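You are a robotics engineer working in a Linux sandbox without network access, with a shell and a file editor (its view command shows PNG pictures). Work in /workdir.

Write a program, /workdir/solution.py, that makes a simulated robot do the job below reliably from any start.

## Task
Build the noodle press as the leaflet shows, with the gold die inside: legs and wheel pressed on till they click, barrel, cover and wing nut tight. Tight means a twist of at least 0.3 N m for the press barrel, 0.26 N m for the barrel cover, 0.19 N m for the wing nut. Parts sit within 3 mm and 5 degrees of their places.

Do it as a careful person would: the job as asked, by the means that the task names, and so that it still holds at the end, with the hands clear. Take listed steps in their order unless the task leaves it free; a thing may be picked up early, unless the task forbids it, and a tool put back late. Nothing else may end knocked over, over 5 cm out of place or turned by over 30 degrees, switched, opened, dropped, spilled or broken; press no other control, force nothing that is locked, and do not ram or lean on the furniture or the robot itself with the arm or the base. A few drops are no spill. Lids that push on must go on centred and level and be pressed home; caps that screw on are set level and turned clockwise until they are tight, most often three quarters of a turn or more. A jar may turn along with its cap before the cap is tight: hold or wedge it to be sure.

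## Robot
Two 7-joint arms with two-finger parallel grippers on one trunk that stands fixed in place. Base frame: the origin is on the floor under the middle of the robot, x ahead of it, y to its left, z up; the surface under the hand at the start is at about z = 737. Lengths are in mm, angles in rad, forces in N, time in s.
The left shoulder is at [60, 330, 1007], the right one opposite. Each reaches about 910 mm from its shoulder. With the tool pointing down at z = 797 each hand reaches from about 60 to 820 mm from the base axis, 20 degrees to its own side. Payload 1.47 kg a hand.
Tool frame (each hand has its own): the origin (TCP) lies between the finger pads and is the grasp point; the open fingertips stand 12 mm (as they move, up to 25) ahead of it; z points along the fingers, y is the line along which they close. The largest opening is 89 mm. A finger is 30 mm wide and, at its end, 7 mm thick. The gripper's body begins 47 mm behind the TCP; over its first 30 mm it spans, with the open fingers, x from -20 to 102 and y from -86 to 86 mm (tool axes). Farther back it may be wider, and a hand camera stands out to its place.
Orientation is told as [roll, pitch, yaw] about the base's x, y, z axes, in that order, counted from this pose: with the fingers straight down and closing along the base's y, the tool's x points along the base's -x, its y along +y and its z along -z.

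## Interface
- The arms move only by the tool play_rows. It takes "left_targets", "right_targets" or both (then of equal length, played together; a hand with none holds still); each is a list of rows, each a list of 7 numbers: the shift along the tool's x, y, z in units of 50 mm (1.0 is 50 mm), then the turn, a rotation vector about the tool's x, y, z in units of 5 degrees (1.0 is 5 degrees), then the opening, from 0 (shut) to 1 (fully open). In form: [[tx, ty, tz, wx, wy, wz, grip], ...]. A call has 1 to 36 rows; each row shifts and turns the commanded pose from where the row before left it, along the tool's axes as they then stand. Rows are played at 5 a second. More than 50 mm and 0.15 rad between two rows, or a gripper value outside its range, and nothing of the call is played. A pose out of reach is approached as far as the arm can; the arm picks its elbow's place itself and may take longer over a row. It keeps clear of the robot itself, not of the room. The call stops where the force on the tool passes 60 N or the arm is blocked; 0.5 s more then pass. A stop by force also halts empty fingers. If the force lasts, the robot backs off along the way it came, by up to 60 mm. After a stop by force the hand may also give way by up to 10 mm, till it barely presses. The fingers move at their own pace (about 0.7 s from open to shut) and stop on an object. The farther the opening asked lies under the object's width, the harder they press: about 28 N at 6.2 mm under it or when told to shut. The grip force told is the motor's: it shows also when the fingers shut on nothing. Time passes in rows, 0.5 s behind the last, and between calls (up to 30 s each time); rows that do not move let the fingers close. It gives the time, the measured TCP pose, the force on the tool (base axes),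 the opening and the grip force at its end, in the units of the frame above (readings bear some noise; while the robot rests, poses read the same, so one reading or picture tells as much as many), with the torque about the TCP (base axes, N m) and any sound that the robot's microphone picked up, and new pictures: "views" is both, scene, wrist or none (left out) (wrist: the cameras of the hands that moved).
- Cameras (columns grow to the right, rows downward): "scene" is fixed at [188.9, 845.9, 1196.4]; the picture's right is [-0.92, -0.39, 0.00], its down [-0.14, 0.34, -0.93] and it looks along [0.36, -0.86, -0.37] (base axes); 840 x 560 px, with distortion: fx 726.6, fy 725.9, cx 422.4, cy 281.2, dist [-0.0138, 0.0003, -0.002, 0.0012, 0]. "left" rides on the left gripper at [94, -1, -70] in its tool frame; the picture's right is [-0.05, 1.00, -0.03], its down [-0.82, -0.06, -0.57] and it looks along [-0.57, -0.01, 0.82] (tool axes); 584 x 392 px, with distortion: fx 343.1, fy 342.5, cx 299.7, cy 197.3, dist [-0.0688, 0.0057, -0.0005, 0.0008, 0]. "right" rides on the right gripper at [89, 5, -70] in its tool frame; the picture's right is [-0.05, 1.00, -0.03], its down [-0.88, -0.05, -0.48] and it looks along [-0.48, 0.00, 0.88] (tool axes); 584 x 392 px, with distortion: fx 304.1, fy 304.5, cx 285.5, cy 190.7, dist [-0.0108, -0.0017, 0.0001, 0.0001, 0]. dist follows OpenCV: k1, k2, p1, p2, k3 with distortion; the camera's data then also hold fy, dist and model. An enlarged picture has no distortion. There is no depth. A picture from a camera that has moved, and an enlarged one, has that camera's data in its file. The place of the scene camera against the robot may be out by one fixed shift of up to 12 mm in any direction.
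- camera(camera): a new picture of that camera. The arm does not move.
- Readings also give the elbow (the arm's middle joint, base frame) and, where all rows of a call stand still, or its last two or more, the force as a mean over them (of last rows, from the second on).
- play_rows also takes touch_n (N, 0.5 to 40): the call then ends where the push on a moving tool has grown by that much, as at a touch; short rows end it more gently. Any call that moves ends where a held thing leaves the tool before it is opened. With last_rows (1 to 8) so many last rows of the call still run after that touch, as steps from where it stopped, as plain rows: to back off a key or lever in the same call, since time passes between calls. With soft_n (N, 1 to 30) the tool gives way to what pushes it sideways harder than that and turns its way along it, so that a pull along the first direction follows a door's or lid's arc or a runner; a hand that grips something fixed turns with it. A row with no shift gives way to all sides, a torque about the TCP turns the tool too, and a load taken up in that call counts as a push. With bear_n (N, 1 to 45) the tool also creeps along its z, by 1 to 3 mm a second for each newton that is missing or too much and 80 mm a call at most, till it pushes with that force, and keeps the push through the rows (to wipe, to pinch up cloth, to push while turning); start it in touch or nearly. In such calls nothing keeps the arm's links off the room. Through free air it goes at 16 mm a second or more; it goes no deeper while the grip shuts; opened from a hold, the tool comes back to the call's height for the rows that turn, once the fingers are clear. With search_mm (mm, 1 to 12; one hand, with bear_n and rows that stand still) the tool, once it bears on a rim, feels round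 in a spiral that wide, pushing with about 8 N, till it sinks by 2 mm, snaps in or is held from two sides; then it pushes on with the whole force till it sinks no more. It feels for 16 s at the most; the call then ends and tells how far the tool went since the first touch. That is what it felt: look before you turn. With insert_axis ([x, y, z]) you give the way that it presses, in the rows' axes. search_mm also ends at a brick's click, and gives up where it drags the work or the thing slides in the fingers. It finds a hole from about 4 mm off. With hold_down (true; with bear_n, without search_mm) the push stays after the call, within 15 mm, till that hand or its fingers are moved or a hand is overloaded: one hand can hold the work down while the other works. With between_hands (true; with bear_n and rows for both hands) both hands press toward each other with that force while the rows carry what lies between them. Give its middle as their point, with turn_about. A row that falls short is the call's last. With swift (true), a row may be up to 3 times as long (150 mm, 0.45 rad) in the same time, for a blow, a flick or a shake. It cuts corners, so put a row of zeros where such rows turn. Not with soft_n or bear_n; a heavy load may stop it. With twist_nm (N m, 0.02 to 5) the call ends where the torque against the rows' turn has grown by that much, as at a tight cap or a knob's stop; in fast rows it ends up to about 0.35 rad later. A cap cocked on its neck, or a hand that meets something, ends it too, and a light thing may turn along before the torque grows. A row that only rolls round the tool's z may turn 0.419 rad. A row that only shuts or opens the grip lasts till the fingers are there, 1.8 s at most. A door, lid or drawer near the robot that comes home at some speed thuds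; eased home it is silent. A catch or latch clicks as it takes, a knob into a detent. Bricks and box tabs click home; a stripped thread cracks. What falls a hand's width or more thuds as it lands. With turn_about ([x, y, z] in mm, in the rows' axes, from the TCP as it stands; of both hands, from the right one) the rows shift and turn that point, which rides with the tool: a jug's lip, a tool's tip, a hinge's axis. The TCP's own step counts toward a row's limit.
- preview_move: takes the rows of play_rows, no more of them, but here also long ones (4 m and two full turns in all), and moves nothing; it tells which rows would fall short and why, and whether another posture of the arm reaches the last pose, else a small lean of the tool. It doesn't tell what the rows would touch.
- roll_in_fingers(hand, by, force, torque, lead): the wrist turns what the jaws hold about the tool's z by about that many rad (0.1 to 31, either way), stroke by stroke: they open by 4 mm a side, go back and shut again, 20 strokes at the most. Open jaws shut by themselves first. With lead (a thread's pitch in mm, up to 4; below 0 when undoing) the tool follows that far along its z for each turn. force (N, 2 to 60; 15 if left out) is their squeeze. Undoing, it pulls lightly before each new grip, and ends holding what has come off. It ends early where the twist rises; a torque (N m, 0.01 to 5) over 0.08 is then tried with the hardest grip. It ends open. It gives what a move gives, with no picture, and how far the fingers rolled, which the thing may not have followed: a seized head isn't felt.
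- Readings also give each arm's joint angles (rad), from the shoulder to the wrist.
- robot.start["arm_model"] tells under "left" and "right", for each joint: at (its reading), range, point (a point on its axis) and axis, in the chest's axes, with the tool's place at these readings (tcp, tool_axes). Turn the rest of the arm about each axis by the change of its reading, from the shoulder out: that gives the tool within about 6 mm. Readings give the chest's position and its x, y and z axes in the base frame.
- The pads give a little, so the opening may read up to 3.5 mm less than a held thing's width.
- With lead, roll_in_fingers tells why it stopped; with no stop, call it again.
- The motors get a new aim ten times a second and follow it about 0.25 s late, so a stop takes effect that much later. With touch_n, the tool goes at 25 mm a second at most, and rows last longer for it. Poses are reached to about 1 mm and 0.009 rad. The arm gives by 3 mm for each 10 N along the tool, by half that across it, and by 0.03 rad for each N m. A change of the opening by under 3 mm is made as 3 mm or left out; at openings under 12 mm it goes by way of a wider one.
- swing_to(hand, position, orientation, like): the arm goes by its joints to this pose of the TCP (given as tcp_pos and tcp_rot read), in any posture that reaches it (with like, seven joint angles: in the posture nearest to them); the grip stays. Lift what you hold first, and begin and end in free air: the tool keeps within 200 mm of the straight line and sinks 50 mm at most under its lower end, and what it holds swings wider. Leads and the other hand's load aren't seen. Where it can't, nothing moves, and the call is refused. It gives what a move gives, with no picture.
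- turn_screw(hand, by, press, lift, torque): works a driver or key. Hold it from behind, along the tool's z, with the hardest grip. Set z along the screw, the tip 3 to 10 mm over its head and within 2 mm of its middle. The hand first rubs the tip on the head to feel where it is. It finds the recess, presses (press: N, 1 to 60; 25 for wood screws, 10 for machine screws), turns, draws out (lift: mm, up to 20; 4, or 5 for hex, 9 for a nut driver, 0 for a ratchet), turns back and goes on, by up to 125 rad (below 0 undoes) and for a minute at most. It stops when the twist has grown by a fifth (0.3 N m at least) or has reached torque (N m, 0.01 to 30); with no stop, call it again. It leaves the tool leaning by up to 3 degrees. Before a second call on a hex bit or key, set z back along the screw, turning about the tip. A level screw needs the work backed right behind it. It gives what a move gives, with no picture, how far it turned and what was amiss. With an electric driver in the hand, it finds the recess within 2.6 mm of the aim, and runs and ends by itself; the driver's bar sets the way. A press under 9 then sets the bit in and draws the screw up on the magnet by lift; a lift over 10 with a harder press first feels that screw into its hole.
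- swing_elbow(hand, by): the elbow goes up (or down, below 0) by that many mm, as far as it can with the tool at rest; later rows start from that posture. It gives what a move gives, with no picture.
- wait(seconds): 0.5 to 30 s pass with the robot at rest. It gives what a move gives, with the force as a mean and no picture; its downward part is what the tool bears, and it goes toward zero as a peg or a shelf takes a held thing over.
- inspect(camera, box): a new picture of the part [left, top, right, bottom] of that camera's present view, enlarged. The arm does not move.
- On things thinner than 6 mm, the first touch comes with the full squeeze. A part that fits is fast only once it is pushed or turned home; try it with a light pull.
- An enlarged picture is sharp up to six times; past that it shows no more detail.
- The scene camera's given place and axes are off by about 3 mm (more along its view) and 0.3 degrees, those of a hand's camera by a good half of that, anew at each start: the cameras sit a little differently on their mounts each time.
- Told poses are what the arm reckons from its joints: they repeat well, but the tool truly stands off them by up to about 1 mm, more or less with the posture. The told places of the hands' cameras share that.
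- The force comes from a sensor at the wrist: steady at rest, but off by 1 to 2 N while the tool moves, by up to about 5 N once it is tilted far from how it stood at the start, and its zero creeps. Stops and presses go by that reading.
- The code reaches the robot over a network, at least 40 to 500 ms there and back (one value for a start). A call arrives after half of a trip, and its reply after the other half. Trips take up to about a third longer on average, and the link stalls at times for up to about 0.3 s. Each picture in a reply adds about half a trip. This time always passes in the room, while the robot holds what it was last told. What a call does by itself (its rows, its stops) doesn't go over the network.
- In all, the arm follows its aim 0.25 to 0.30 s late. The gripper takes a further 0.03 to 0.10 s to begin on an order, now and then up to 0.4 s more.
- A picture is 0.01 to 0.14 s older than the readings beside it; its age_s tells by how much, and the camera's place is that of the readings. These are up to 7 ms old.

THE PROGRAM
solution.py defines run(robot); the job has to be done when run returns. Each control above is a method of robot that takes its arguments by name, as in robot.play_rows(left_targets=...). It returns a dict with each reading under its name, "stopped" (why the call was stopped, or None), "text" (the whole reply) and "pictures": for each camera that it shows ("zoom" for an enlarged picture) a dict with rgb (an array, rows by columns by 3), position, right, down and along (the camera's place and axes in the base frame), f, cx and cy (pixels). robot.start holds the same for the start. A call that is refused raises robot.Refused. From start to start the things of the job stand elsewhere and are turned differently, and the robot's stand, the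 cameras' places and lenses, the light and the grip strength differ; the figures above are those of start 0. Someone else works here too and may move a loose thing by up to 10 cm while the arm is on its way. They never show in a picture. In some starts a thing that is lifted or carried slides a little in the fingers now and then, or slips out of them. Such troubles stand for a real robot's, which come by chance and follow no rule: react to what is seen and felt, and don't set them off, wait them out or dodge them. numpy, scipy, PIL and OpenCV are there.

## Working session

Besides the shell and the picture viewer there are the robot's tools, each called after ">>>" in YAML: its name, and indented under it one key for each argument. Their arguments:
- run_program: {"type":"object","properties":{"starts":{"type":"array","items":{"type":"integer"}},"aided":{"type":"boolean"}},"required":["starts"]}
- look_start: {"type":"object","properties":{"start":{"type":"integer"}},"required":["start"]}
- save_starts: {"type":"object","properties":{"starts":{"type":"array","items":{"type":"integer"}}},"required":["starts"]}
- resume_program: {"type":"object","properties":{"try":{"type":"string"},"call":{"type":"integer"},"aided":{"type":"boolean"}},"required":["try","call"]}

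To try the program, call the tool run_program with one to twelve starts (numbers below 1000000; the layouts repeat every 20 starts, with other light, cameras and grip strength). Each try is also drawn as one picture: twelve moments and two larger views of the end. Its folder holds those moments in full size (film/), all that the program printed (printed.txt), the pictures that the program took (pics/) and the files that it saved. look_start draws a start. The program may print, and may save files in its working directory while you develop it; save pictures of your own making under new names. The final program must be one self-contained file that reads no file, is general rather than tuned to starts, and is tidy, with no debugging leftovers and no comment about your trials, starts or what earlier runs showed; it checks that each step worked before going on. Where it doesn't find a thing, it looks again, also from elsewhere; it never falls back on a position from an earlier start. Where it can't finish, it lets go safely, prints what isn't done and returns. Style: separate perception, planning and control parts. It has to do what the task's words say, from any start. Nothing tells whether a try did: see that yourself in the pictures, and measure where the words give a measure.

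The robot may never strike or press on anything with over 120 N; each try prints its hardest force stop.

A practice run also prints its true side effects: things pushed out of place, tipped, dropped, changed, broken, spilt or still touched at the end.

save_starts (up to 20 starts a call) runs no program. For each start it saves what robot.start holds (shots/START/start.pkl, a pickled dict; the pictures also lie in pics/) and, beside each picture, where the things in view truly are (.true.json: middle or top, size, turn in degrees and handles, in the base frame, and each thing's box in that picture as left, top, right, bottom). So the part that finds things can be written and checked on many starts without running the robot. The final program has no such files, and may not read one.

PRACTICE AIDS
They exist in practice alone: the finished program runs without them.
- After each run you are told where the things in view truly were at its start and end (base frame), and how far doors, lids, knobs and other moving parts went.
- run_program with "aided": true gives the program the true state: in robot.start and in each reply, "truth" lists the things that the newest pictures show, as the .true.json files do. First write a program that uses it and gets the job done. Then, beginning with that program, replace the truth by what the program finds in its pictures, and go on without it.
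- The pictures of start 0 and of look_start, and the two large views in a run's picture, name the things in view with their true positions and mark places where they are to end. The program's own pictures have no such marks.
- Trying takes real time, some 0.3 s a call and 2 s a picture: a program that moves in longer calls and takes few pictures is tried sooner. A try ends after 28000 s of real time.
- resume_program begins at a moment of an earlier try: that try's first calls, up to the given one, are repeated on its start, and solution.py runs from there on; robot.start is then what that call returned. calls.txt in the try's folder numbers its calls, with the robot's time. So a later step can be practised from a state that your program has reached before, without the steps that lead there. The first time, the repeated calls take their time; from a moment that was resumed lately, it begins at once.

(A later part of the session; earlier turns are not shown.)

```bash
cd /workdir; cat src/20_fit.py src/22_camera.py src/24_search.py
```

```text
# ======================================================================================
# Perception
# ======================================================================================

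SHAPE_ERROR = 0.003


class View:
    """An undistorted picture with its camera's pose, and the edges found in it."""
    BINS = 12

    def __init__(self, picture, camera, fingers=()):
        self.rgb, self.camera, self.fingers = picture["rgb"], camera, list(fingers)
        self.f, self.centre = picture["f"], np.array([picture["cx"], picture["cy"]]) - 0.5
        self.size = np.array(self.rgb.shape[1::-1])

    def project(self, points):
        local = self.camera.local(points)
        return self.f * local[..., :2] / np.maximum(local[..., 2:], 1.0) + self.centre

    def ray(self, pixels):
        flat = (np.asarray(pixels, float) - self.centre) / self.f
        return unit(flat @ self.camera.R[:, :2].T + self.camera.axis)

    def on_level(self, pixels, z):
        rays = self.ray(pixels)
        return self.camera.p + rays * (z - self.camera.p[2]) / np.minimum(rays[..., 2:], -1e-3)

    def pixels_per_mm(self, point):
        return self.f / max(self.camera.local(point)[2], 1.0)

    def shows(self, pixels, margin=3):
        return ((pixels >= margin) & (pixels < self.size - margin - 1)).all(-1)

    @cached_property
    def edgels(self):
        """Sub-pixel places, normals and strengths (0 to 1) of the picture's colour edges."""
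        image = cv2.GaussianBlur(self.rgb.astype(np.float32), (0, 0), 0.8)
        gx, gy = (cv2.Scharr(image, cv2.CV_32F, *d) / 32 for d in ((1, 0), (0, 1)))
        xx, yy, xy = (gx * gx).sum(2), (gy * gy).sum(2), (gx * gy).sum(2)
        size = np.sqrt((xx + yy + np.hypot(xx - yy, 2 * xy)) / 2)
        contrast = np.sqrt(((gx * gx + gy * gy) / (image + 40) ** 2).sum(2))
        floor = max(0.012, 2.5 * np.median(contrast))
        rows, columns = np.nonzero(contrast > floor)
        angle = np.arctan2(2 * xy[rows, columns], (xx - yy)[rows, columns]) / 2
        places, normals, here = np.c_[columns, rows], np.c_[np.cos(angle), np.sin(angle)], size[rows, columns]
        before, after = (ndimage.map_coordinates(size, (places + s * normals).T[::-1], order=1) for s in (-1, 1))
        peak = (here > before) & (here >= after)
        places = places + normals * ((after - before) / (2 * (2 * here - before - after) + 1e-9))[:, None]
        return places[peak], normals[peak], np.minimum(1.0, contrast[rows, columns][peak] / (2 * floor))

    @cached_property
    def distances(self):
        """For each edge direction, every pixel's distance to such an edge, in quarter pixels."""
        places, normals, strengths = self.edgels
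        columns, rows = np.clip(np.rint(places).astype(int), 0, self.size - 1).T
        angles = heading(normals.T)
        maps = []
        for k in range(self.BINS):
            chosen = (np.abs(wrap(angles - k * np.pi / self.BINS, np.pi)) < 0.26) & (strengths > 0.6)
            free = np.ones(self.size[::-1], np.uint8)
            free[rows[chosen], columns[chosen]] = 0
            maps.append(np.minimum(4 * cv2.distanceTransform(free, cv2.DIST_L2, 3), 255).astype(np.uint8))
        return np.array(maps)

    @cached_property
    def tree(self):
        return cKDTree(self.keys(*self.edgels[:2]))

    @staticmethod
    def keys(places, normals):
        nx, ny = normals.T
        return np.c_[places, 4 * (nx * nx - ny * ny), 8 * nx * ny]

    def trace(self, thing, points, tangents):
        """Pixels and picture normals of a thing's edge points."""
        pixels = self.project(thing.point(points))
        along = unit(self.project(thing.point(points + 0.1 * tangents)) - pixels)
        return pixels, along[:, ::-1] * [1, -1]

    def support(self, pixels, normals, tolerance):
        """How near (0 to 1) each pixel is to an edge of its direction; 0 outside the picture."""
        bins = np.rint(np.arctan2(normals[..., 1], normals[..., 0]) * self.BINS / np.pi).astype(int) % self.BINS
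        cells = np.clip(np.rint(pixels).astype(int), 0, self.size - 1)
        table = np.exp(-0.5 * (np.arange(256) / 4 / tolerance) ** 2).astype(np.float32)
        return table[self.distances[bins, cells[..., 1], cells[..., 0]]] * self.shows(pixels, 0)

    def best_shift(self, pixels, normals, reach):
        """The shift, within reach pixels, that lays these edge points best on the picture's edges."""
        thin = max(1, len(pixels) // 160)
        pixels, normals = pixels[::thin], normals[::thin]
        step = max(1.0, reach / 14)
        shifts = square_grid(reach, step)
        while True:
            merit = self.support(pixels + shifts[:, None], normals, max(1.0, 0.7 * step)).mean(1)
            best = shifts[np.argsort(-merit)[:10]]
            if step <= 1:
                return best[0]
            step = max(1.0, step / 2.5)
            shifts = (best[:, None] + square_grid(2 * step, step)).reshape(-1, 2)

    def match(self, pixels, normals):
        """Each point's offset along its normal to the nearest like edge, and the trust in that match."""
        places, found, strengths = self.edgels
        if len(places) == 0:
            return np.zeros(len(pixels)), np.zeros(len(pixels))
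        nearest = self.tree.query(self.keys(pixels, normals))[1]
        gap = places[nearest] - pixels
        offset = (gap * normals).sum(1)
        aside = (gap ** 2).sum(1) - offset ** 2
        alike = np.abs((found[nearest] * normals).sum(1))
        return offset, strengths[nearest] * (alike > 0.9) * (aside < 6 + 0.3 * offset ** 2)


def freedom(shift, tilt, spin=0.0, size=0.0, axes=np.eye(3), axis=Z):
    """How far a fit may move a thing: columns of spreads of (shift, turn, scale)."""
    spread = np.zeros((7, 8))
    spread[:3, :3] = axes * shift
    spread[3:6, 3:6] = (np.eye(3) - np.outer(axis, axis)) @ (axes * tilt)
    spread[3:6, 6] = spin * axis
    spread[6, 7] = size
    return spread


def loose(thing, shift, tilt):
    """The freedom of a thing that may be off in every way."""
    return freedom(shift, tilt, max(tilt, 0.03) * bool(thing.shape.period), axis=thing.pose.axis)


def moved(thing, change):
    """The thing shifted, turned about its middle and rescaled by a (shift, turn, scale) vector."""
    R, scale = turn(change[3:6]) @ thing.pose.R, thing.scale * (1 + change[6])
    return replace(thing, pose=Pose(thing.middle + change[:3] - scale * R @ thing.shape.middle, R), scale=scale)


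def pixel_gradients(view, world, normals):
    """How far each point's pixel moves along its normal for each mm that the point moves."""
    local = view.camera.local(world)
    depth = local[:, 2:]
    slope = np.c_[normals, -(normals * local[:, :2] / depth).sum(1)] * view.f / depth
    return slope @ view.camera.R.T


def fit(guess, views, spread, reach=6.0, others=(), slack=0.4, coarse=1.0):
    """Lays a thing's edges on those of the views, each of which may be off by about slack mm."""
    spread = np.c_[np.eye(7)[6] * SHAPE_ERROR, spread]
    shared = spread.shape[1]
    thing, state = guess, np.zeros(shared + 2 * len(views))
    own = [slice(shared + 2 * i, shared + 2 * i + 2) for i in range(len(views))]
    zooms = [view.pixels_per_mm(guess.middle) for view in views]
    marks = []
    for round_, tolerance in enumerate(np.geomspace(coarse, 0.2, 12)):
        if round_ % 5 == 0:
            edges = [thing.edges(v.camera.p, [*others, *v.fingers]) for v in views]
        normal, pull, marks = np.eye(len(state)), -state, [np.zeros(10)]
        for view, (points, tangents), mine, zoom in zip(views, edges, own, zooms):
            pixels, normals = view.trace(thing, points, tangents)
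            if round_ == 0 and reach and view.shows(pixels).sum() > 8:
                state[mine] = view.best_shift(pixels, normals, reach * zoom) / (slack * zoom)
                pull[mine] = -state[mine]
            pixels = pixels + state[mine] * slack * zoom
            shown = view.shows(pixels)
            if shown.sum() < 8:
                continue
            world, pixels, normals = thing.point(points[shown]), pixels[shown], normals[shown]
            offset, trust = view.match(pixels, normals)
            width = max(0.6, tolerance * zoom)
            weight = trust * np.exp(-0.5 * (offset / width) ** 2) / width ** 2 * min(1, 80 / len(points))
            slope = pixel_gradients(view, world, normals)
            arm = world - thing.middle
            rows = np.zeros((len(world), len(state)))
            rows[:, :shared] = np.c_[slope, np.cross(arm, slope), (slope * arm).sum(1)] @ spread
            rows[:, mine] = normals * slack * zoom
            normal += rows.T @ (rows * weight[:, None])
            pull += rows.T @ (weight * offset)
            marks.append(trust * np.exp(-0.5 * (offset / max(0.8, 0.3 * zoom)) ** 2))
        state = state + np.linalg.solve(normal, pull)
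        thing = moved(guess, spread @ state[:shared])
    discord = np.mean(state[shared:] ** 2) if views else 0.0
    score = np.concatenate(marks).mean() / (1 + (discord / 25) ** 2)
    return replace(moved(guess, spread[:, 1:] @ state[1:shared]), score=float(score))


def camera_pose(picture):
    u, _, v = np.linalg.svd(np.c_[picture["right"], picture["down"], picture["along"]])
    return Pose(np.array(picture["position"], float), u @ v)


class HandCamera:
    """A hand's camera: its lens, and its true place on the gripper."""

    def __init__(self, picture, tool):
        self.mount = tool.inverse() @ camera_pose(picture)
        self.correction = Pose()
        self.size = np.array(picture["rgb"].shape[1::-1])
        self.f, self.centre = picture["f"], np.array([picture["cx"], picture["cy"]])
        self.barrel = picture.get("dist", [0])[0]

    def view(self, picture, tool, opening):
        pad = Pose(np.array([0, opening / 2, fingertip(opening)]))
        fingers = [Thing(FINGER, tool @ spun(a) @ pad, 1.0) for a in (0, np.pi)]
        return View(picture, camera_pose(picture) @ self.correction, fingers)

    def box(self, tool, points):
        """The part of the picture to enlarge so that it shows these points."""
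        local = (tool @ self.mount).local(points)
        flat = np.clip(local[:, :2] / np.maximum(local[:, 2:], 1.0), -1.2, 1.2)
        pixels = self.f * flat * (1 + self.barrel * (flat ** 2).sum(1, keepdims=True)) + self.centre
        low, high = np.clip([pixels.min(0), pixels.max(0)], 0, self.size - 1)
        half = (self.size - 1) * np.clip(((high - low) / (self.size - 1)).max(), 1 / 6, 1) / 2
        middle = np.clip((low + high) / 2, half, self.size - 1 - half)
        return np.round([*(middle - half), *(middle + half)], 1).tolist()

    def tiles(self, count):
        """Overlapping boxes, count by count, that cover the picture."""
        span = (self.size - 1) * min(1.0, 1.075 / count)
        lefts, tops = np.linspace(0, self.size - 1 - span, count).T
        return [np.round([x, y, x + span[0], y + span[1]], 1).tolist() for y in tops for x in lefts]

    def calibrate(self, views, tool, opening):
        """Sets the camera's place right by where it sees its own fingers; tells whether that worked."""
        outline = FINGER_OUTLINE + (0, opening / 2, fingertip(opening))
        jaws = Thing(Shape("jaws", [Strokes(outline * (1, side, 1)) for side in (1, -1)], 0.5), tool, 1.0)
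        for view in views:
            view.fingers = []
        seen = max((fit(jaws, views, freedom(2, 0.001, 0.001), reach, slack=0.02, coarse=coarse)
                    for reach, coarse in ((5, 1), (0, 3))), key=lambda thing: thing.score)
        if seen.score < 0.75:
            return False
        true_mount = seen.pose.inverse() @ tool @ self.mount
        self.correction, self.mount = self.correction @ self.mount.inverse() @ true_mount, true_mount
        return True


def showing(views, thing):
    """The views in which a good part of the thing lies."""
    return [v for v in views if v.shows(v.project(thing.corners[::5])).mean() > 0.15]


def agreement(thing, view, tolerance):
    """The share of a thing's edges that lie within about tolerance mm of a like edge in the view."""
    pixels, normals = view.trace(thing, *thing.edges(view.camera.p, most=150))
    return view.support(pixels, normals, tolerance * view.pixels_per_mm(thing.middle)).mean()


def covered(view, things, margin):
    """A mask of the pixels within margin of these things."""
    mask = np.zeros(view.size[::-1], np.uint8)
    for thing in things:
        hull = cv2.convexHull(np.clip(view.project(thing.corners), -3e4, 3e4).astype(np.int32))
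        cv2.fillConvexPoly(mask, hull, 1)
    return cv2.dilate(mask, np.ones((2 * margin + 1,) * 2)) > 0


def colour(thing, views, others=()):
    """Logarithms of a thing's red to green, its blue to green and its brightness, against what lies around it."""
    contrasts = []
    for view in showing(views, thing):
        reach = 1.5 * thing.extent * view.pixels_per_mm(thing.middle)
        pixels = np.rint(view.project(thing.middle) + square_grid(reach, reach / 16)).astype(int)
        pixels = pixels[view.shows(pixels)]
        pixels = pixels[~covered(view, [*others, *view.fingers], 1)[pixels[:, 1], pixels[:, 0]]]
        on = thing.hides(view.camera.p + 2000 * view.ray(pixels), view.camera.p)
        if on.sum() > 8 and (~on).sum() > 8:
            tones = np.log(view.rgb[pixels[:, 1], pixels[:, 0]] + 8.0) @ [[1, 0, 1 / 3], [-1, -1, 1 / 3], [0, 1, 1 / 3]]
            contrasts.append(tones[on] - np.median(tones[~on], 0))
    return np.median(np.vstack(contrasts), 0) if contrasts else np.zeros(3)


def free_edges(view, height, region, known, cell):
    """Slopes, directions and lengths of the view's edges that lie in the region and on no known thing."""
    places, normals, strengths = view.edgels
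    ground = view.on_level(places, height)
    columns, rows = np.clip(np.rint(places).astype(int), 0, view.size - 1).T
    drawn = np.zeros(view.size[::-1], np.uint8)
    drawn[rows, columns] = strengths > 0.7
    _, chains, stats, _ = cv2.connectedComponentsWithStats(drawn)
    long = (stats[chains[rows, columns], cv2.CC_STAT_AREA] >= 8) & (strengths > 0.7)
    chosen = np.nonzero(long & region(ground, 30) & ~covered(view, [*known, *view.fingers], 4)[rows, columns])[0]
    if len(chosen) < 40:
        return None
    pixel = view.camera.local(ground)[:, 2] / view.f
    thin = max(1, int(1.3 * cell / np.median(pixel[chosen])))
    angles = heading(normals.T) % np.pi
    chosen = chosen[::thin][np.argsort(angles[chosen[::thin]])]
    rays = view.ray(places[chosen])
    return (np.tile((rays[:, :2] / rays[:, 2:]).T, 3), np.concatenate([angles[chosen] + k * np.pi for k in (-1, 0, 1)]),
            np.tile((pixel * thin)[chosen], 3))


def vote(view, thing, edges, cell, count):
    """The thing at its likeliest level shifts: each edge in the view votes with each like edge of the thing."""
    slopes, angles, lengths = edges
    eye = view.camera.p
    centred = thing.shifted(eye + np.r_[slopes.mean(1), 1] * (thing.middle - eye)[2] - thing.middle)
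    points, tangents = centred.edges(eye, most=110)
    own_angles = heading(view.trace(centred, points, tangents)[1].T) % np.pi
    first, last = np.searchsorted(angles, [own_angles - 0.2, own_angles + 0.2])
    own = np.repeat(np.arange(len(points)), last - first)
    if len(own) == 0:
        return []
    seen = np.arange(len(own)) + (last - np.cumsum(last - first))[own]
    offsets = (thing.point(points) - eye).T / cell
    cells = [np.rint(slopes[k][seen] * offsets[2][own] - offsets[k][own]).astype(int) for k in (0, 1)]
    corner = np.array([c.min() - 5 for c in cells])
    size = np.array([c.max() + 6 for c in cells]) - corner
    tally = np.bincount((cells[0] - corner[0]) * size[1] + cells[1] - corner[1], lengths[seen], size.prod())
    tally = tally.reshape(size).astype(np.float32) / (len(points) * cell)
    tally = cv2.GaussianBlur(tally, (0, 0), 0.8) - 0.7 * cv2.blur(tally, (9, 9))
    found = []
    for _ in range(count):
        _, top, _, peak = cv2.minMaxLoc(tally)
        found.append(replace(thing.shifted([*(cell * (corner + peak[::-1])), 0]), score=top))
        cv2.circle(tally, peak, int(thing.shape.radius / cell), 0, -1)
    return found


def rests(shape, tier):
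    """Turns in which a shape may rest: standing (tier 0), lying or leaning (1), and propped on an edge (2)."""
    def round_about(step, period=2 * np.pi):
        return [turn(Z * a) for a in np.arange(0, max(period, 0.01) - 1e-6, step)]

    step = min(15 * DEG, 7 / shape.extent)
    standing = round_about(step, 0 if shape is WHEEL else shape.period)
    if tier == 0:
        return standing
    if shape.lying is None:
        return [a @ turn(X * tier * 13 * DEG) @ a.T @ s for a in round_about(np.pi / 3 / tier) for s in standing]
    slopes = [0 * X] if tier == 1 else np.array([Y, -Y, X, -X][:4 if shape.period else 2]) * 6.5 / shape.extent
    return [a @ turn(slope) @ turn(Y * shape.lying) for a in round_about(step) for slope in slopes]


def apart(a, b):
    """Whether two things are far enough from each other to be two."""
    return norm((a.middle - b.middle)[:2]) > 0.6 * (a.shape.radius + b.shape.radius) * a.scale


def proposals(models, views, region, known, count):
    """The likeliest places of any of the models, each with the view that suggests it."""
    cell = np.clip(models[0].extent / 25, 1.2, 4.0)
    found = []
    for view in views:
        edges = free_edges(view, models[0].middle[2], region, known, cell)
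        if edges:
            found += [(thing, view) for model in models for thing in vote(view, model, edges, cell, count)]
    found = sorted((f for f in found if region(f[0].middle, 0)), key=lambda f: -f[0].score)[:20 * count]
    chosen = []
    for thing, view in sorted(found, key=lambda f: -f[0].score * agreement(f[0], f[1], 0.7 * cell) ** 2):
        if sum(not apart(thing, other) for other, _ in chosen) < 2:
            chosen.append((thing, view))
    return chosen[:2 * count]


def best_spin(thing, view):
    spins = [thing.at(thing.pose @ spun(a)) for a in np.arange(0, thing.shape.period, 4 * DEG)]
    return max(spins, key=lambda spin: agreement(spin, view, 1.0))


def confirm(guess, source, views, known):
    """A proposal moved along its line of sight to where all the views agree, and fitted to them."""
    sight = (guess.middle - source.camera.p) / (guess.middle - source.camera.p)[2]
    views = showing(views, guess)
    rises = np.arange(-14, 20, 2.0)
    merit = -1e-3 * np.abs(rises)
    for view in views:
        points, tangents = guess.edges(view.camera.p, [*known, *view.fingers])
        pixels = view.project(guess.point(points) + rises[:, None, None] * sight)
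        merit += view.support(pixels, view.trace(guess, points, tangents)[1], view.pixels_per_mm(guess.middle)).sum(1)
    thing = guess.shifted(rises[merit.argmax()] * sight)
    if thing.shape is WHEEL:
        thing = best_spin(thing, source)
    for coarse in (1.5, 0.8):
        thing = fit(thing, views, loose(thing, 3, 0.1), 3, known, slack=0.8, coarse=coarse)
        if thing.score < 0.3:
            break
    return thing
```

```bash
cd /workdir; cat src/26_scene.py
```

```text
def track(guesses, view, spread, others, reach=6.0):
    """The best fit, in one near view, of any of the guesses."""
    best = replace(guesses[0], score=0.0)
    for guess in guesses:
        best = max(best, fit(guess, [view], spread, reach, others, slack=0.02), key=lambda thing: thing.score)
        if best.score > 0.62:
            break
    return best


def track_held(guess, view, tool):
    """Where a held thing is, which may have slid down or swung in the fingers."""
    pad = tool((0, 0, 15))
    guesses = [guess.at(guess.pose.turned(turn(swing * tool.R[:, 1]), pad).shifted(-slide * Z))
               for slide, swing in ((0, 0), (10, 0), (20, 0), (0, 0.2), (0, -0.2), (0, 0.4), (0, -0.4))]
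    spread = freedom((4, 1, 4), (0.04, 0.1, 0.04), 0.08 * bool(guess.shape.period), axes=tool.R, axis=guess.pose.axis)
    return track(guesses, view, spread, ())


def rescaled(thing, scale):
    return moved(thing, np.r_[np.zeros(6), scale / thing.scale - 1])


def fit_base(guess, views, coarse, rise=6.0):
    """The base, which is level, with its size fitted too."""
    return fit(guess, showing(views, guess), freedom((6, 6, rise), 0, 0.03, 0.03), 3 * coarse, slack=0.8, coarse=coarse)


def find_base(views, surface):
    """The base, seen from afar on a surface of about this height, or None."""
    models = [Thing(BASE, spun(a).shifted((surface + 25) * Z), 1.15) for a in np.arange(0, 2 * np.pi, 6 * DEG)]
    found = [(fit(guess, [view], freedom((8, 8, 0.1), 0, 0.06, 0.04), 0, coarse=4), view)
             for guess, view in proposals(models, views, lambda p, margin: norm(p[..., :2], axis=-1) < 900, (), 4)]
    base, source = max(found, key=lambda pair: pair[0].score, default=(None, None))
    if base is None or base.score < 0.48:
        return None
    sight = base.middle - source.camera.p
    along = [moved(base, np.r_[k * sight, 0, 0, 0, k]) for k in np.arange(-0.06, 0.061, 0.005)]
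    return max(along, key=lambda b: sum(agreement(b, view, 2.0) for view in views) - abs(b.scale - 1.15))


def vicinity(thing, reach):
    """A region for the middles of things near this one; their edges, which are asked for with a margin, lie wider."""
    return lambda points, margin: norm((points - thing.middle)[..., :2], axis=-1) < reach + thing.extent * (margin > 0) + margin


class Scene:
    """What is known of the work place: the base, which tells where its board lies, the parts, and their stands."""
    BY_SIZE = (PLATE, WHEEL, BARREL, BOWL, COVER, PISTON, RING, DIE, LEG, WASHER, NUT)
    CLEAR, DOUBTFUL = 0.55, 0.3

    def __init__(self, base):
        self.things, self.stands = {"base": base}, []

    @property
    def base(self):
        return self.things["base"]

    def others(self, name):
        return [thing for key, thing in self.things.items() if key != name]

    def in_area(self, points, margin):
        """Which points lie on the board or near it."""
        flat, (low, high) = self.base.pose.local(points)[..., :2], BOARD[:, :2] * self.base.scale
        return ((flat > low - 90 - margin) & (flat < high + 70 + margin)).all(-1)

    def ground(self, points):
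        """The heights of base, board or table under points, where these lie well within their edges."""
        local = self.base.pose.local(points) / self.base.scale
        heights = np.full(len(local), BOARD[0, 2])
        for low, high in (BOARD, BASE_BLOCK):
            heights[((local > low + 3) & (local < high - 3))[:, :2].all(1)] = high[2]
        return self.base.pose.p[2] + self.base.scale * heights

    def above_ground(self, thing):
        """The thing, raised if it seems to be sunk into what it lies on."""
        return thing.shifted(Z * np.clip((self.ground(thing.corners) - thing.corners[:, 2]).max(), 0, 6))

    def merit(self, name, thing, views):
        """A sighting's score, less what speaks against it: its colour, its height, or another part in its place."""
        others = self.others(name)
        if not all(apart(thing, other) for other in others if other.shape is thing.shape):
            return 0.0
        hue = colour(thing, views, others[1:])
        sunk = self.base.point(BOARD[0])[2] - 6 - thing.corners[:, 2].min()
        return (thing.score - 0.02 * max(0.0, sunk)
                - 0.7 * sum(max(0.0, sign * (limit - hue[k])) for k, sign, limit in STEPS[name].hue))

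    def sightings(self, shape, tier, views, region, height, others, count):
        """Fits of a shape to whatever looks like it in the region, on ground of about this height."""
        models = [Thing(shape, Pose(R=R), self.base.scale) for R in rests(shape, tier)]
        models = [model.shifted(Z * (height - model.corners[:, 2].min())) for model in models]
        return [confirm(guess, view, views, others) for guess, view in proposals(models, views, region, others, count)]

    def identify(self, names, views):
        """Enters those of the parts that show clearly in the views; gives the doubtful sightings, likeliest first."""
        doubtful, height = [], self.base.point(BOARD[1])[2]
        for tier, shape in itertools.product(range(3), self.BY_SIZE):
            wanted = [name for name in names if STEPS[name].shape is shape and name not in self.things]
            if not wanted:
                continue
            found = self.sightings(shape, tier, views, self.in_area, height, self.others(None), len(wanted) + 2)
            rated = [(self.merit(name, thing, views), name, thing) for thing in found for name in wanted]
            for merit, name, thing in sorted(rated, key=lambda entry: -entry[0]):
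                if name not in self.things and merit > self.CLEAR and self.merit(name, thing, views) > self.CLEAR:
                    self.things[name] = thing
                elif merit > self.DOUBTFUL:
                    doubtful.append((merit, name, thing))
        return [entry[1:] for entry in sorted(doubtful, key=lambda entry: -entry[0]) if entry[1] not in self.things]

    def recognise(self, name, guess, views):
        """The part as near views show it at about the guessed place, or None."""
        others, height = self.others(name), guess.corners[:, 2].min()
        found = [confirm(guess, views[0], views, others)]
        for tier in range(3):
            if max(self.merit(name, thing, views) for thing in found) < 0.62:
                found += self.sightings(guess.shape, tier, views, vicinity(guess, 30), height, others, 2)
        best = max(found, key=lambda thing: self.merit(name, thing, views))
        return best if self.merit(name, best, views) > 0.47 else None

    def note_stands(self):
        """Takes it that a stand is under each flat part that lies level above the board."""
        for thing in self.things.values():
            rise = (thing.pose.p[2] - self.ground([thing.middle])[0]) / thing.scale
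            if thing.shape in (DIE, RING, WASHER, PLATE) and rise > 2.5:
                radius = 0.8 * thing.shape.radius
                stand = Shape("stand", [Lathe([(0, 0), (radius, 0), (radius, 6), (0, 6)])], 4)
                self.stands.append(Thing(stand, Pose(thing.pose.p - rise * thing.scale * Z), thing.scale))

    def note_peg(self, nut, views):
        """Enters the nut's peg, if it stands close to it."""
        pegs = self.sightings(PEG, 0, views, vicinity(nut, 45), self.base.point(BOARD[1])[2], self.others(None), 2)
        self.stands += [peg for peg in pegs if peg.score > 0.5]

    def seat(self, step):
        """The part as it is to sit on the parts under it."""
        under, guide = self.things[step.on[0]], self.things[step.on[-1]]
        place = under.point(step.seat) + (guide.middle - under.middle) * (1, 1, 0)
        return Thing(step.shape, Pose(place, self.base.pose.R), self.base.scale)

    def is_seated(self, step):
        thing, seat = self.things[step.name], self.seat(step)
        off = thing.middle - seat.middle
        askew = abs(wrap(heading(seat.pose.R.T @ thing.pose.R[:, 0]), PLATE.period)) if thing.shape is PLATE else 0
        return norm(off[:2]) < 2.8 and -12 < off[2] < step.slack + 0.8 and max(thing.tilt, askew) < 4 * DEG
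```

```bash
cd /workdir; cat src/30_plan.py
```

```text
# ======================================================================================
# Planning
# ======================================================================================

BLOCKED = 30.0
ROOM = 10.0
STANDOFF = 55.0
HOVER = 35.0
SPINS = np.arange(24) * 15 * DEG


def stacked(poses):
    return np.array([pose.p for pose in poses]), np.array([pose.R for pose in poses])


class Kinematics:
    """An arm's joint angles, with the elbow up, for poses of its tool."""

    def __init__(self, model, chest):
        self.rest = np.array(model["at"])
        self.points, self.axes = chest(model["point"]), unit(np.array(model["axis"]) @ chest.R.T)
        self.tool = chest @ Pose(np.array(model["tcp"]), np.array(model["tool_axes"]).T)
        self.shoulder, self.roll_sign = self.points[0], np.sign(self.axes[6] @ self.tool.axis)

    def forward(self, joints):
        """The tool's places and axes, and how fast each joint shifts (in 300 mm) and turns it."""
        R, p, hinges = np.tile(np.eye(3), (len(joints), 1, 1)), np.zeros((len(joints), 3)), []
        for axis, point, angles in zip(self.axes, self.points, (joints - self.rest).T):
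            hinges.append((R @ axis, p + R @ point))
            R = R @ Rotation.from_rotvec(np.outer(angles, axis)).as_matrix()
            p = hinges[-1][1] - R @ point
        places = p + R @ self.tool.p
        rates = np.stack([np.c_[np.cross(axis, places - point) / 300, axis] for axis, point in hinges], -1)
        return places, R @ self.tool.R, rates

    def solve(self, poses):
        """Joint angles for the poses, and a cost that grows as they near the arm's limits."""
        places, axes = stacked(poses)
        joints = np.tile([0, 0.2, 0, 1.5, 0, 1.3, 0], (len(poses), 1))
        joints[:, 0] = heading((places - 250 * axes[:, :, 2] - self.shoulder).T) * self.axes[0][2]
        for _ in range(16):
            reached, R, rates = self.forward(joints)
            rates[:, :, 2] = 0
            miss = np.c_[(places - reached) / 300, np.cross(R[:, :, 2], axes[:, :, 2])]
            across = rates.transpose(0, 2, 1)
            change = (across @ np.linalg.solve(rates @ across + 1e-3 * np.eye(6), miss[..., None]))[..., 0]
            joints += change / np.maximum(1, np.abs(change).max(1, keepdims=True) / 0.4)
            joints[:, 3] = np.maximum(joints[:, 3], 0.5)
        roll = np.arctan2((R[:, :, 1] * axes[:, :, 0]).sum(1), (R[:, :, 0] * axes[:, :, 0]).sum(1))
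        joints[:, 6] = wrap(joints[:, 6] + self.roll_sign * roll)
        elbow, forearm, wrist, roll = joints.T[3:]
        nearness = np.c_[0.65 - elbow, elbow - 2.8, 0.35 - wrist, wrist - 2.5, np.abs(roll) - 2.85] / 0.16
        strain = 4 * np.exp(np.minimum(nearness, 5)).sum(1) + 0.3 * forearm ** 2 + 0.05 * roll ** 2
        return joints, strain + 3000 * norm(miss, axis=1)

    def strain(self, poses):
        return self.solve(poses)[1]

    def sweep(self, start, joints, end):
        """Poses in a straight line from start to end, turning the way round that the wrist can."""
        swing = turn_vector(turn_onto(start.axis, end.axis))
        likely = self.roll_sign * (self.solve([end])[0][0, 6] - joints[6])
        roll = likely + wrap(heading((turn(swing) @ start.R).T @ end.R[:, 0]) - likely)
        count = int(max(norm(end.p - start.p) / 36, np.hypot(norm(swing), roll) / 0.138)) + 1
        return [Pose(start.p + t * (end.p - start.p), turn(t * swing) @ start.R @ turn(t * roll * Z))
                for t in np.linspace(0, 1, count + 1)]

    def within_reach(self, pose):
        """The pose, drawn toward the shoulder as far as needed."""
        poses = [pose.shifted(k * level(heading(self.shoulder - pose.p))) for k in range(0, 300, 10)]
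        return poses[int(np.argmax(self.solve(poses)[0][:, 3] > 0.85))]


class Hull:
    """Boxes round the gripper and its load, mirrored in y, each with the clearance that it should have."""

    def __init__(self, opening, width, load=None):
        y, tip = opening / 2, fingertip(width)
        boxes = [(-12, 12, y, y + 7.5, tip - 15, tip, 1.2), (-15.5, 15.5, y, y + 7.5, tip - 15, tip - 3, 1.2),
                 (-15.5, 15.5, y + 2, y + 12, tip - 37, tip - 15, 1.8), (-18, 18, y + 8, y + 38, -80, tip - 37, 3),
                 (-22, 22, -50, 50, -80, -42, 3), (-40, 40, -65, 65, -150, -75, 6), (-65, 0, -25, 25, -128, -88, 6),
                 (0, 110, -22, 22, -135, -85, 6), (68, 110, -22, 22, -100, -58, 6), (-55, 55, -55, 55, -300, -150, 10)]
        if load is not None:
            low, high = load.corners.min(0), load.corners.max(0)
            boxes.append((low[0], high[0], -high[1], high[1], low[2], high[2], 3))
        boxes = np.array(boxes, np.float32)
        self.low, self.high, self.clearance = boxes[:, 0:6:2], boxes[:, 1:6:2], boxes[:, 6]
        shares = np.array(list(itertools.product((0, 0.5, 1), (0, 1), (0, 0.5, 1))))
        points = self.low[:, None] + shares * (self.high - self.low)[:, None]
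        self.points = np.concatenate([points, points * (1, -1, 1)], 1).astype(np.float32)


def outside(points, low, high):
    """How far points lie outside a box."""
    beyond = np.maximum(low - points, points - high)
    return np.maximum(np.maximum(beyond[..., 0], beyond[..., 1]), beyond[..., 2])


class Space:
    """What a gripper has to keep clear of: points on things, and blocks given as (pose, low corner, high corner)."""

    def __init__(self, things, blocks=(), near=None):
        self.blocks = blocks
        points = np.vstack([thing.point(thing.shape.skin) for thing in things])
        kept = np.arange(len(points)) % 5 == 0
        if near is not None:
            distance = norm(points - near, axis=1)
            kept = (distance < 80) | kept & (distance < 350)
        self.points = np.vstack([1e4 * Z, points[kept]]).astype(np.float32)

    def gaps(self, poses, hull):
        """For each pose, the gap round each of the hull's boxes."""
        places, axes = (a.astype(np.float32) for a in stacked(poses))
        local = (self.points - places[:, None]) @ axes
        local[..., 1] = np.abs(local[..., 1])
        close = outside(local, hull.low.min(0), hull.high.max(0)) < 32
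        close[:, 0] = True
        firsts = np.cumsum(close.sum(1)) - close.sum(1)
        gaps = np.minimum.reduceat(outside(local[close][:, None], hull.low, hull.high), firsts)
        corners = hull.points.reshape(-1, 3) @ axes.transpose(0, 2, 1) + places[:, None]
        for pose, low, high in self.blocks:
            gaps = np.minimum(gaps, outside(pose.local(corners), low, high).reshape(*gaps.shape, -1).min(2))
        return gaps

    def crowding(self, poses, hull):
        return 6 * np.exp(np.minimum(-self.gaps(poses, hull) / hull.clearance, 5)).sum(1)


@dataclass(frozen=True, eq=False)
class Grasp:
    """A hand's pose on a thing of some width, and either the pose to carry it to or the arc to turn it by."""
    cost: float = BLOCKED
    hand: str = None
    width: float = 0.0
    pick: Pose = None
    place: Pose = None
    arc: float = 0.0

    @property
    def opening(self):
        return min(FULL_OPENING, self.width + ROOM)


def grip_width(thing):
    return 2 * GRIPS[thing.shape].radius * thing.scale


def holds(thing, lean):
    """Costs and tool poses, in a thing's frame, of ways to hold it with the fingers leaning off its axis."""
    grip, width = GRIPS[thing.shape], grip_width(thing)
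    tip, R = fingertip(width), turn(Y * lean) @ DOWN
    line = np.outer(np.linspace(grip.low, grip.high, 61) * thing.scale, Z)
    length = np.ptp(line[:, 2])
    costs, poses = [], []
    for spot, aside, bite in itertools.product(line[[30, 45] if length > 20 else [30]], (0, -8, 8),
                                               (0.5, 2, 3.5, 5.5, 9, 14, 20)):
        pose = Pose(spot - R @ (aside, 0, tip - bite), R)
        x, _, z = pose.local(line).T
        overlap = length * np.mean((np.abs(x) < 14) & (z < tip - 1.5 - 2.5 * np.sin(lean) ** 2) & (z > tip - 36))
        if overlap > 0.5:
            costs.append(20 / overlap - 20 / min(length, 34) + abs(aside) / 8)
            poses.append(pose)
    itself = Space([thing.at(Pose())], near=line[30])
    costs = costs + itself.crowding(poses, Hull(width + ROOM, width))
    return sorted(zip(costs, poses), key=lambda hold: hold[0])


def lined_up(tool, held, seat):
    """The tool's pose at which the thing that it holds sits in the seat."""
    R = turn_onto(held.pose.axis, Z)
    if held.shape is PLATE:
        R = turn(Z * wrap(heading(seat.pose.R[:, 0]) - heading(R @ held.pose.R[:, 0]), PLATE.period)) @ R
    return tool.turned(R, held.pose.p).shifted(seat.pose.p - held.pose.p)


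def slant_cost(poses):
    return 3.5 * np.arccos(np.clip(-stacked(poses)[1][:, 2, 2], -1, 1))


class Planner:
    """Chooses poses and ways that the arms can reach and that keep clear of the scene."""
    LEANS = np.array([0, 8, -8, 16, -16, 24, -24, 32, -32, 50, -50, 60, -60, 70, -70, 80, -80, 90, -90]) * DEG

    def __init__(self, readings):
        chest = Pose(np.array(readings["chest position"]), np.array(readings["chest axes"]).T)
        self.arms = {hand: Kinematics(readings["arm_model"][hand], chest) for hand in HANDS}
        self.scene = None

    def space(self, without=None, near=None):
        """The scene with table, board and base; the leaflet leans behind the board, and the room is unknown beyond."""
        base, far = self.scene.base, 3000
        low, high = BOARD * base.scale
        leaflet = base.pose @ Pose(np.array([0, high[1] + 30, low[2]]), turn(-28 * DEG * X))
        blocks = [(base.pose, -far, np.array([far, far, low[2]])),
                  *((base.pose, *(block * base.scale - (far * Z, 0 * Z))) for block in (BOARD, BASE_BLOCK)),
                  (leaflet, np.array([-270, 0, -50]), np.array([320, 150, 300])),
                  (base.pose, np.array([high[0] + 200, -far, -far]), far)]
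        return Space(self.scene.others(without) + self.scene.stands, blocks, near)

    def nearest_hand(self, point):
        return min(HANDS, key=lambda hand: norm(point - self.arms[hand].shoulder))

    def parking(self, hand):
        return Pose(self.arms[hand].shoulder + (250, 100 * SIDE[hand], 80), turn(Z * np.pi) @ DOWN)

    def station(self, hand, mount, centre, from_behind):
        """A high pose from which the hand's camera sees its half of the board round the centre pose."""
        yaw, depth = (np.pi, 120) if from_behind else (25 * DEG * SIDE[hand], -230)
        R = centre.R @ turn(Z * (np.pi / 2 + yaw)) @ turn(Y * 17 * DEG) @ DOWN
        return self.arms[hand].within_reach(Pose(centre((-200 * SIDE[hand], depth, 370)) - R @ mount.p, R))

    def viewpoint(self, hand, mount, joints, name, thing, distance, earlier):
        """A pose from which the hand's camera sees the thing freely, and from another side than the earlier eyes."""
        arm, others = self.arms[hand], self.scene.others(name)
        outward = np.cross(-Z, level(heading(thing.middle - arm.shoulder)))
        poses, costs = [], []
        for yaw, lean, extra in itertools.product(SPINS, (0, 0.25, 0.5), (0, 60)):
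            R = turn(lean * outward) @ turn(yaw * Z) @ DOWN
            poses.append(Pose(thing.middle - R @ (mount.p + (distance + extra) * np.array([-0.5, 0, 0.866])), R))
            costs.append(3 * lean + extra / 50)
        solved, strain = arm.solve(poses)
        costs += strain + 0.4 * np.abs(solved[:, 6] - joints[6])
        costs += 3 * self.space(near=thing.middle).crowding([p.backed(-20) for p in poses], Hull(FULL_OPENING, 0))
        points = thing.corners[::len(thing.corners) // 40]
        best = (np.inf, None)
        for k in np.argsort(costs):
            if costs[k] > best[0]:
                break
            eye = poses[k](mount.p)
            alike = sum(max(0.0, 0.65 - angle_between(eye - thing.middle, old - thing.middle)) for old in earlier)
            hidden = np.mean(np.any([other.hides(points, eye) for other in others], 0)) if others else 0
            best = min(best, (costs[k] + 15 * alike + 10 * hidden, k))
        return poses[best[1]]

    def route(self, hand, start, joints, end, hull):
        """Poses from start to end that rise over whatever is in the way."""
        poses, space = self.arms[hand].sweep(start, joints, end), self.space()
        heights = np.array([pose.p[2] for pose in poses])
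        lifts = np.arange(0, 340, 12)
        for k, pose in enumerate(poses):
            tight = space.gaps([pose.shifted((lift - 8) * Z) for lift in lifts], hull).min(1) < 18
            heights[k] += 0 if tight.all() else lifts[np.argmin(tight)]
        heights = ndimage.maximum_filter1d(np.where(heights > stacked(poses)[0][:, 2], heights, 0), 3)
        heights = np.maximum(heights, stacked(poses)[0][:, 2])
        heights = np.minimum(np.maximum.accumulate(heights), np.maximum.accumulate(heights[::-1])[::-1])
        return [*(pose.shifted((z - pose.p[2]) * Z) for pose, z in zip(poses, heights)), end]

    def transfer(self, step, failed):
        """The best grasp by which one hand can take a part and set it into its seat, unlike those that failed."""
        thing, seat = self.scene.things[step.name], self.scene.seat(step)
        width = grip_width(thing)
        hull = Hull(min(FULL_OPENING, width + ROOM), width)
        here, there = self.space(step.name, thing.middle), self.space(step.name, seat.middle)
        seat = seat.shifted(0.6 * step.slack * Z)
        rise = (step.entry * thing.scale + HOVER) * Z
        best = Grasp()
        for lean, (from_spins, to_spins) in itertools.product(self.LEANS, self.spin_sets(thing)):
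            frames = [thing.pose @ spun(a) for a in from_spins]
            frames = [frame for frame in frames if (frame.R @ turn(Y * lean))[2, 2] > np.cos(50 * DEG)]
            if not frames or 3.5 * abs(lean) > best.cost:
                continue
            goals = [seat.pose @ spun(a) for a in to_spins]
            options = holds(thing, lean)
            picks, places = ([frame @ options[0][1] for frame in group] for group in (frames, goals))
            reach = {hand: (np.maximum(arm.strain(picks), arm.strain([p.shifted(70 * Z) for p in picks])) + slant_cost(picks),
                            np.maximum(arm.strain(places), arm.strain([p.shifted(rise) for p in places])) + slant_cost(places))
                     for hand, arm in self.arms.items()}
            least = min(a.min() + b.min() for a, b in reach.values())
            for cost, hold in options:
                if cost + least > best.cost:
                    break
                picks, places = ([frame @ hold for frame in group] for group in (frames, goals))
                taking = here.crowding(picks, hull) + here.crowding([p.backed(30) for p in picks], hull)
                taking += [sum(4.0 for old in failed if norm(turn_vector(old.R.T @ p.R)) < 0.3) for p in picks]
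                if cost + least + taking.min() > best.cost:
                    continue
                setting = there.crowding(places, hull)
                for hand, (a, b) in reach.items():
                    i, j = np.argmin(a + taking), np.argmin(b + setting)
                    total = cost + a[i] + taking[i] + b[j] + setting[j]
                    if total < best.cost:
                        best = Grasp(total, hand, width, picks[i], places[j].shifted(-0.6 * step.slack * Z))
        return best

    @staticmethod
    def spin_sets(thing):
        """Spins of the hand about a thing's axis where it lies, each set with those that go with it at its seat."""
        if thing.shape is PLATE:
            return [(SPINS[k::6], SPINS[k::6]) for k in (0, 2, 3, 4)]
        if thing.shape is NUT:
            return [(np.add.outer((0, np.pi), np.array([0, -12, 12, -24, 24]) * DEG).ravel(), SPINS)]
        return [(SPINS + heading(thing.pose.R[2]), SPINS)]

    def stroke(self, name, hands):
        """The grasp from above by which a part can best be turned clockwise."""
        thing = self.scene.things[name].upright()
        width = grip_width(thing)
        hull, space = Hull(width + ROOM, width), self.space(name, thing.middle)
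        best = Grasp()
        for lean, hand in itertools.product(np.array([0, 6, 11, 16]) * DEG, hands):
            if 25 * lean > best.cost:
                break
            hold = min(holds(thing, lean), key=lambda h: h[0] + space.crowding([thing.pose @ h[1]], hull)[0])[1]
            if thing.shape is NUT:
                starts = [thing.pose @ spun(a) @ hold @ spun(a + b) for a in SPINS[::2] for b in (0, np.pi)]
            else:
                starts = [thing.pose @ spun(a) @ hold for a in SPINS]
            joints, strain = self.arms[hand].solve([s.turned(turn(-a * Z), thing.pose.p) for s in starts for a in SPINS])
            strain = np.where(np.abs(joints[:, 6]) < 2.8, strain, np.inf).reshape(len(starts), -1)
            costs = np.maximum.accumulate(strain, 1) + 12 / (SPINS + 1e-3) + 25 * lean
            i, j = np.unravel_index(np.argmin(costs), costs.shape)
            if costs[i, j] < best.cost:
                best = Grasp(costs[i, j], hand, width, starts[i], arc=SPINS[j])
        return best

    def over(self, point, opening):
        """A hand and its pose with the fingertips, at this opening, on a point."""
        hull, space, options = Hull(opening, opening), self.space(near=point), []
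        for hand, arm in self.arms.items():
            outward = np.cross(-Z, level(heading(point - arm.shoulder)))
            poses = [Pose(point, turn(lean * outward) @ turn(yaw * Z) @ DOWN).backed(fingertip(opening))
                     for yaw in SPINS for lean in (0, 0.1, 0.2)]
            costs = arm.strain(poses) + 8 * slant_cost(poses) + space.crowding([p.backed(4) for p in poses], hull)
            options.append(Grasp(costs.min(), hand, opening, poses[np.argmin(costs)]))
        return min(options, key=lambda grasp: grasp.cost)
```

```bash
cd /workdir; cat src/40_control.py
```

```text
# ======================================================================================
# Control
# ======================================================================================

class Setback(Exception):
    """Something didn't go as planned; the step may be tried again."""


class Link:
    """The robot, with its newest readings and a count of the clicks that it has heard."""

    def __init__(self, robot):
        self.robot, self.readings, self.clicks = robot, dict(robot.start), 0

    def call(self, control, **arguments):
        try:
            reply = getattr(self.robot, control)(**arguments)
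        except self.robot.Refused as refusal:
            raise Setback(f"the robot refused: {refusal}") from refusal
        self.readings.update(reply)
        self.clicks += any(sound in str(reply.get("heard")) for sound in ("snap", "click"))
        return reply


class Arm:
    """One arm with its gripper and camera. Its load is the thing that it carries, in the tool's frame."""
    MOST_ROWS = 36
    GIVE = np.array([0.15, 0.15, 0.3])

    def __init__(self, link, hand):
        self.link, self.hand = link, hand
        self.asked, self.load, self.zero = FULL_OPENING, None, np.zeros(3)
        self.camera = HandCamera(link.robot.start["pictures"][hand], self.tool)

    def read(self, name):
        return np.array(self.link.readings[f"{self.hand}_{name}"], float)

    @property
    def tool(self):
        return Pose(self.read("tcp_pos"), Rotation.from_euler("xyz", self.read("tcp_rot")).as_matrix() @ DOWN)

    @property
    def joints(self):
        return self.read("joint angles")

    @property
    def opening(self):
        return float(self.read("grip_width"))

    @property
    def force(self):
        return self.read("contact_force") - self.zero

    @property
    def held(self):
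        return self.load.at(self.tool @ self.load.pose)

    def hold(self, thing):
        self.load = thing.at(self.tool.inverse() @ thing.pose)

    def tare(self):
        self.zero = self.read("contact_force")

    def picture(self, box):
        picture = self.link.call("inspect", camera=self.hand, box=box)["pictures"]["zoom"]
        return self.camera.view(picture, self.tool, self.opening)

    def look(self, points, margin):
        """An enlarged view of the points."""
        around = np.vstack([points + margin * way for way in (X, -X, Y, -Y, Z, -Z)])
        return self.picture(self.camera.box(self.tool, around))

    def scan(self, count):
        return [self.picture(box) for box in self.camera.tiles(count)]

    def rows(self, poses, stride, roll):
        """Rows that lead through the poses, by stride mm and roll rad at most."""
        rows = []
        for here, there in zip([self.tool, *poses], poses):
            shift, twist = here.local(there.p), turn_vector(here.R.T @ there.R)
            count = int(np.ceil(max(norm(shift) / stride, norm(twist) / roll) - 1e-4))
            rows += [[*(shift @ turn(twist * k / count) / (50 * count)), *(twist / (5 * DEG * count))]
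                     for k in range(count)]
        return rows

    def play(self, poses, stride=45.0, roll=0.145, rest=0, **guards):
        """Goes through the poses and stands still for some rows; tells why it was stopped, if it was."""
        rows = [[*map(float, row), self.asked / FULL_OPENING] for row in self.rows(poses, stride, roll) + [[0] * 6] * rest]
        for first in range(0, len(rows), self.MOST_ROWS):
            targets = {f"{self.hand}_targets": rows[first:first + self.MOST_ROWS]}
            stopped = self.link.call("play_rows", **targets, **guards)["stopped"]
            if self.load and (self.opening < 2.5 or "left the tool" in str(stopped)):
                raise Setback("it slipped out of the fingers")
            if stopped:
                return stopped
        return None

    def move(self, poses, **manner):
        stopped = self.play(poses, **manner)
        if stopped:
            raise Setback(f"the {self.hand} arm was stopped: {stopped}")

    def swing(self, pose, joints):
        orientation = Rotation.from_matrix(pose.R @ DOWN).as_euler("xyz")
        self.link.call("swing_to", hand=self.hand, position=pose.p.tolist(), orientation=orientation.tolist(),
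                       like=np.clip(joints, -3, 3).tolist())

    def settle(self, pose, point):
        """Goes to the pose, and makes up for friction in the joints at a point given in the tool's frame."""
        self.move([pose], stride=8, rest=1)
        for _ in range(3):
            miss = pose(point) - self.tool(point)
            if norm(miss[:2]) > 0.3:
                self.move([self.tool.shifted(miss)], rest=1)

    def push(self, way, force, stride=1.5):
        """Goes along the way until it meets that force; tells whether it did."""
        return bool(self.play([self.tool.shifted(way)], stride, touch_n=force))

    def feel_for_hole(self, reach):
        self.play([], rest=8, bear_n=6, search_mm=reach, insert_axis=(-Z @ self.tool.R).tolist())

    def relax(self):
        """Gives way to what pushes on the tool."""
        if norm(self.force) > 4:
            self.play([self.tool @ Pose(self.GIVE * (self.force @ self.tool.R))], stride=4)

    def set_opening(self, opening):
        self.asked = float(np.clip(opening, 0, FULL_OPENING))
        self.play([], rest=1)

    def release(self):
        self.relax()
        self.load = None
        self.set_opening(self.opening + ROOM + 1)

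    def twist(self, centre, arc, torque):
        """Turns what the fingers hold clockwise round the upright through centre; tells whether it met the torque."""
        poses = [self.tool.turned(turn(-a * Z), centre) for a in np.arange(0.12, arc, 0.12)]
        return bool(self.play(poses, bear_n=4, twist_nm=torque))


class Hands:
    """Both arms, led along the planner's ways. While one works, the other waits at its side."""

    def __init__(self, link, planner):
        self.planner = planner
        self.arms = {hand: Arm(link, hand) for hand in HANDS}

    def follow(self, arm, pose, rest=0):
        opening = arm.opening if arm.load else max(arm.opening, arm.asked)
        way = self.planner.route(arm.hand, arm.tool, arm.joints, pose, Hull(opening, arm.opening, arm.load))
        arm.move(way, stride=30 if arm.load else 48, rest=rest)

    def raise_to(self, arm, pose):
        """Brings the arm to a pose high over the work, with its elbow up."""
        if self.planner.scene and arm.tool.p[2] < self.planner.scene.base.pose.p[2] + 260:
            self.follow(arm, pose)
        joints = self.planner.arms[arm.hand].solve([pose])[0][0]
        if norm(arm.tool.p - pose.p) > 10 or np.abs(joints - arm.joints).max() > 0.35:
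            arm.swing(pose, joints)

    def park(self, hand):
        self.raise_to(self.arms[hand], self.planner.parking(hand))

    def use(self, hand):
        self.park(OTHER[hand])
        return self.arms[hand]

    def travel(self, hand, pose):
        """Brings a hand to the pose and to rest."""
        arm = self.use(hand)
        self.follow(arm, pose, rest=2)
        return arm
```

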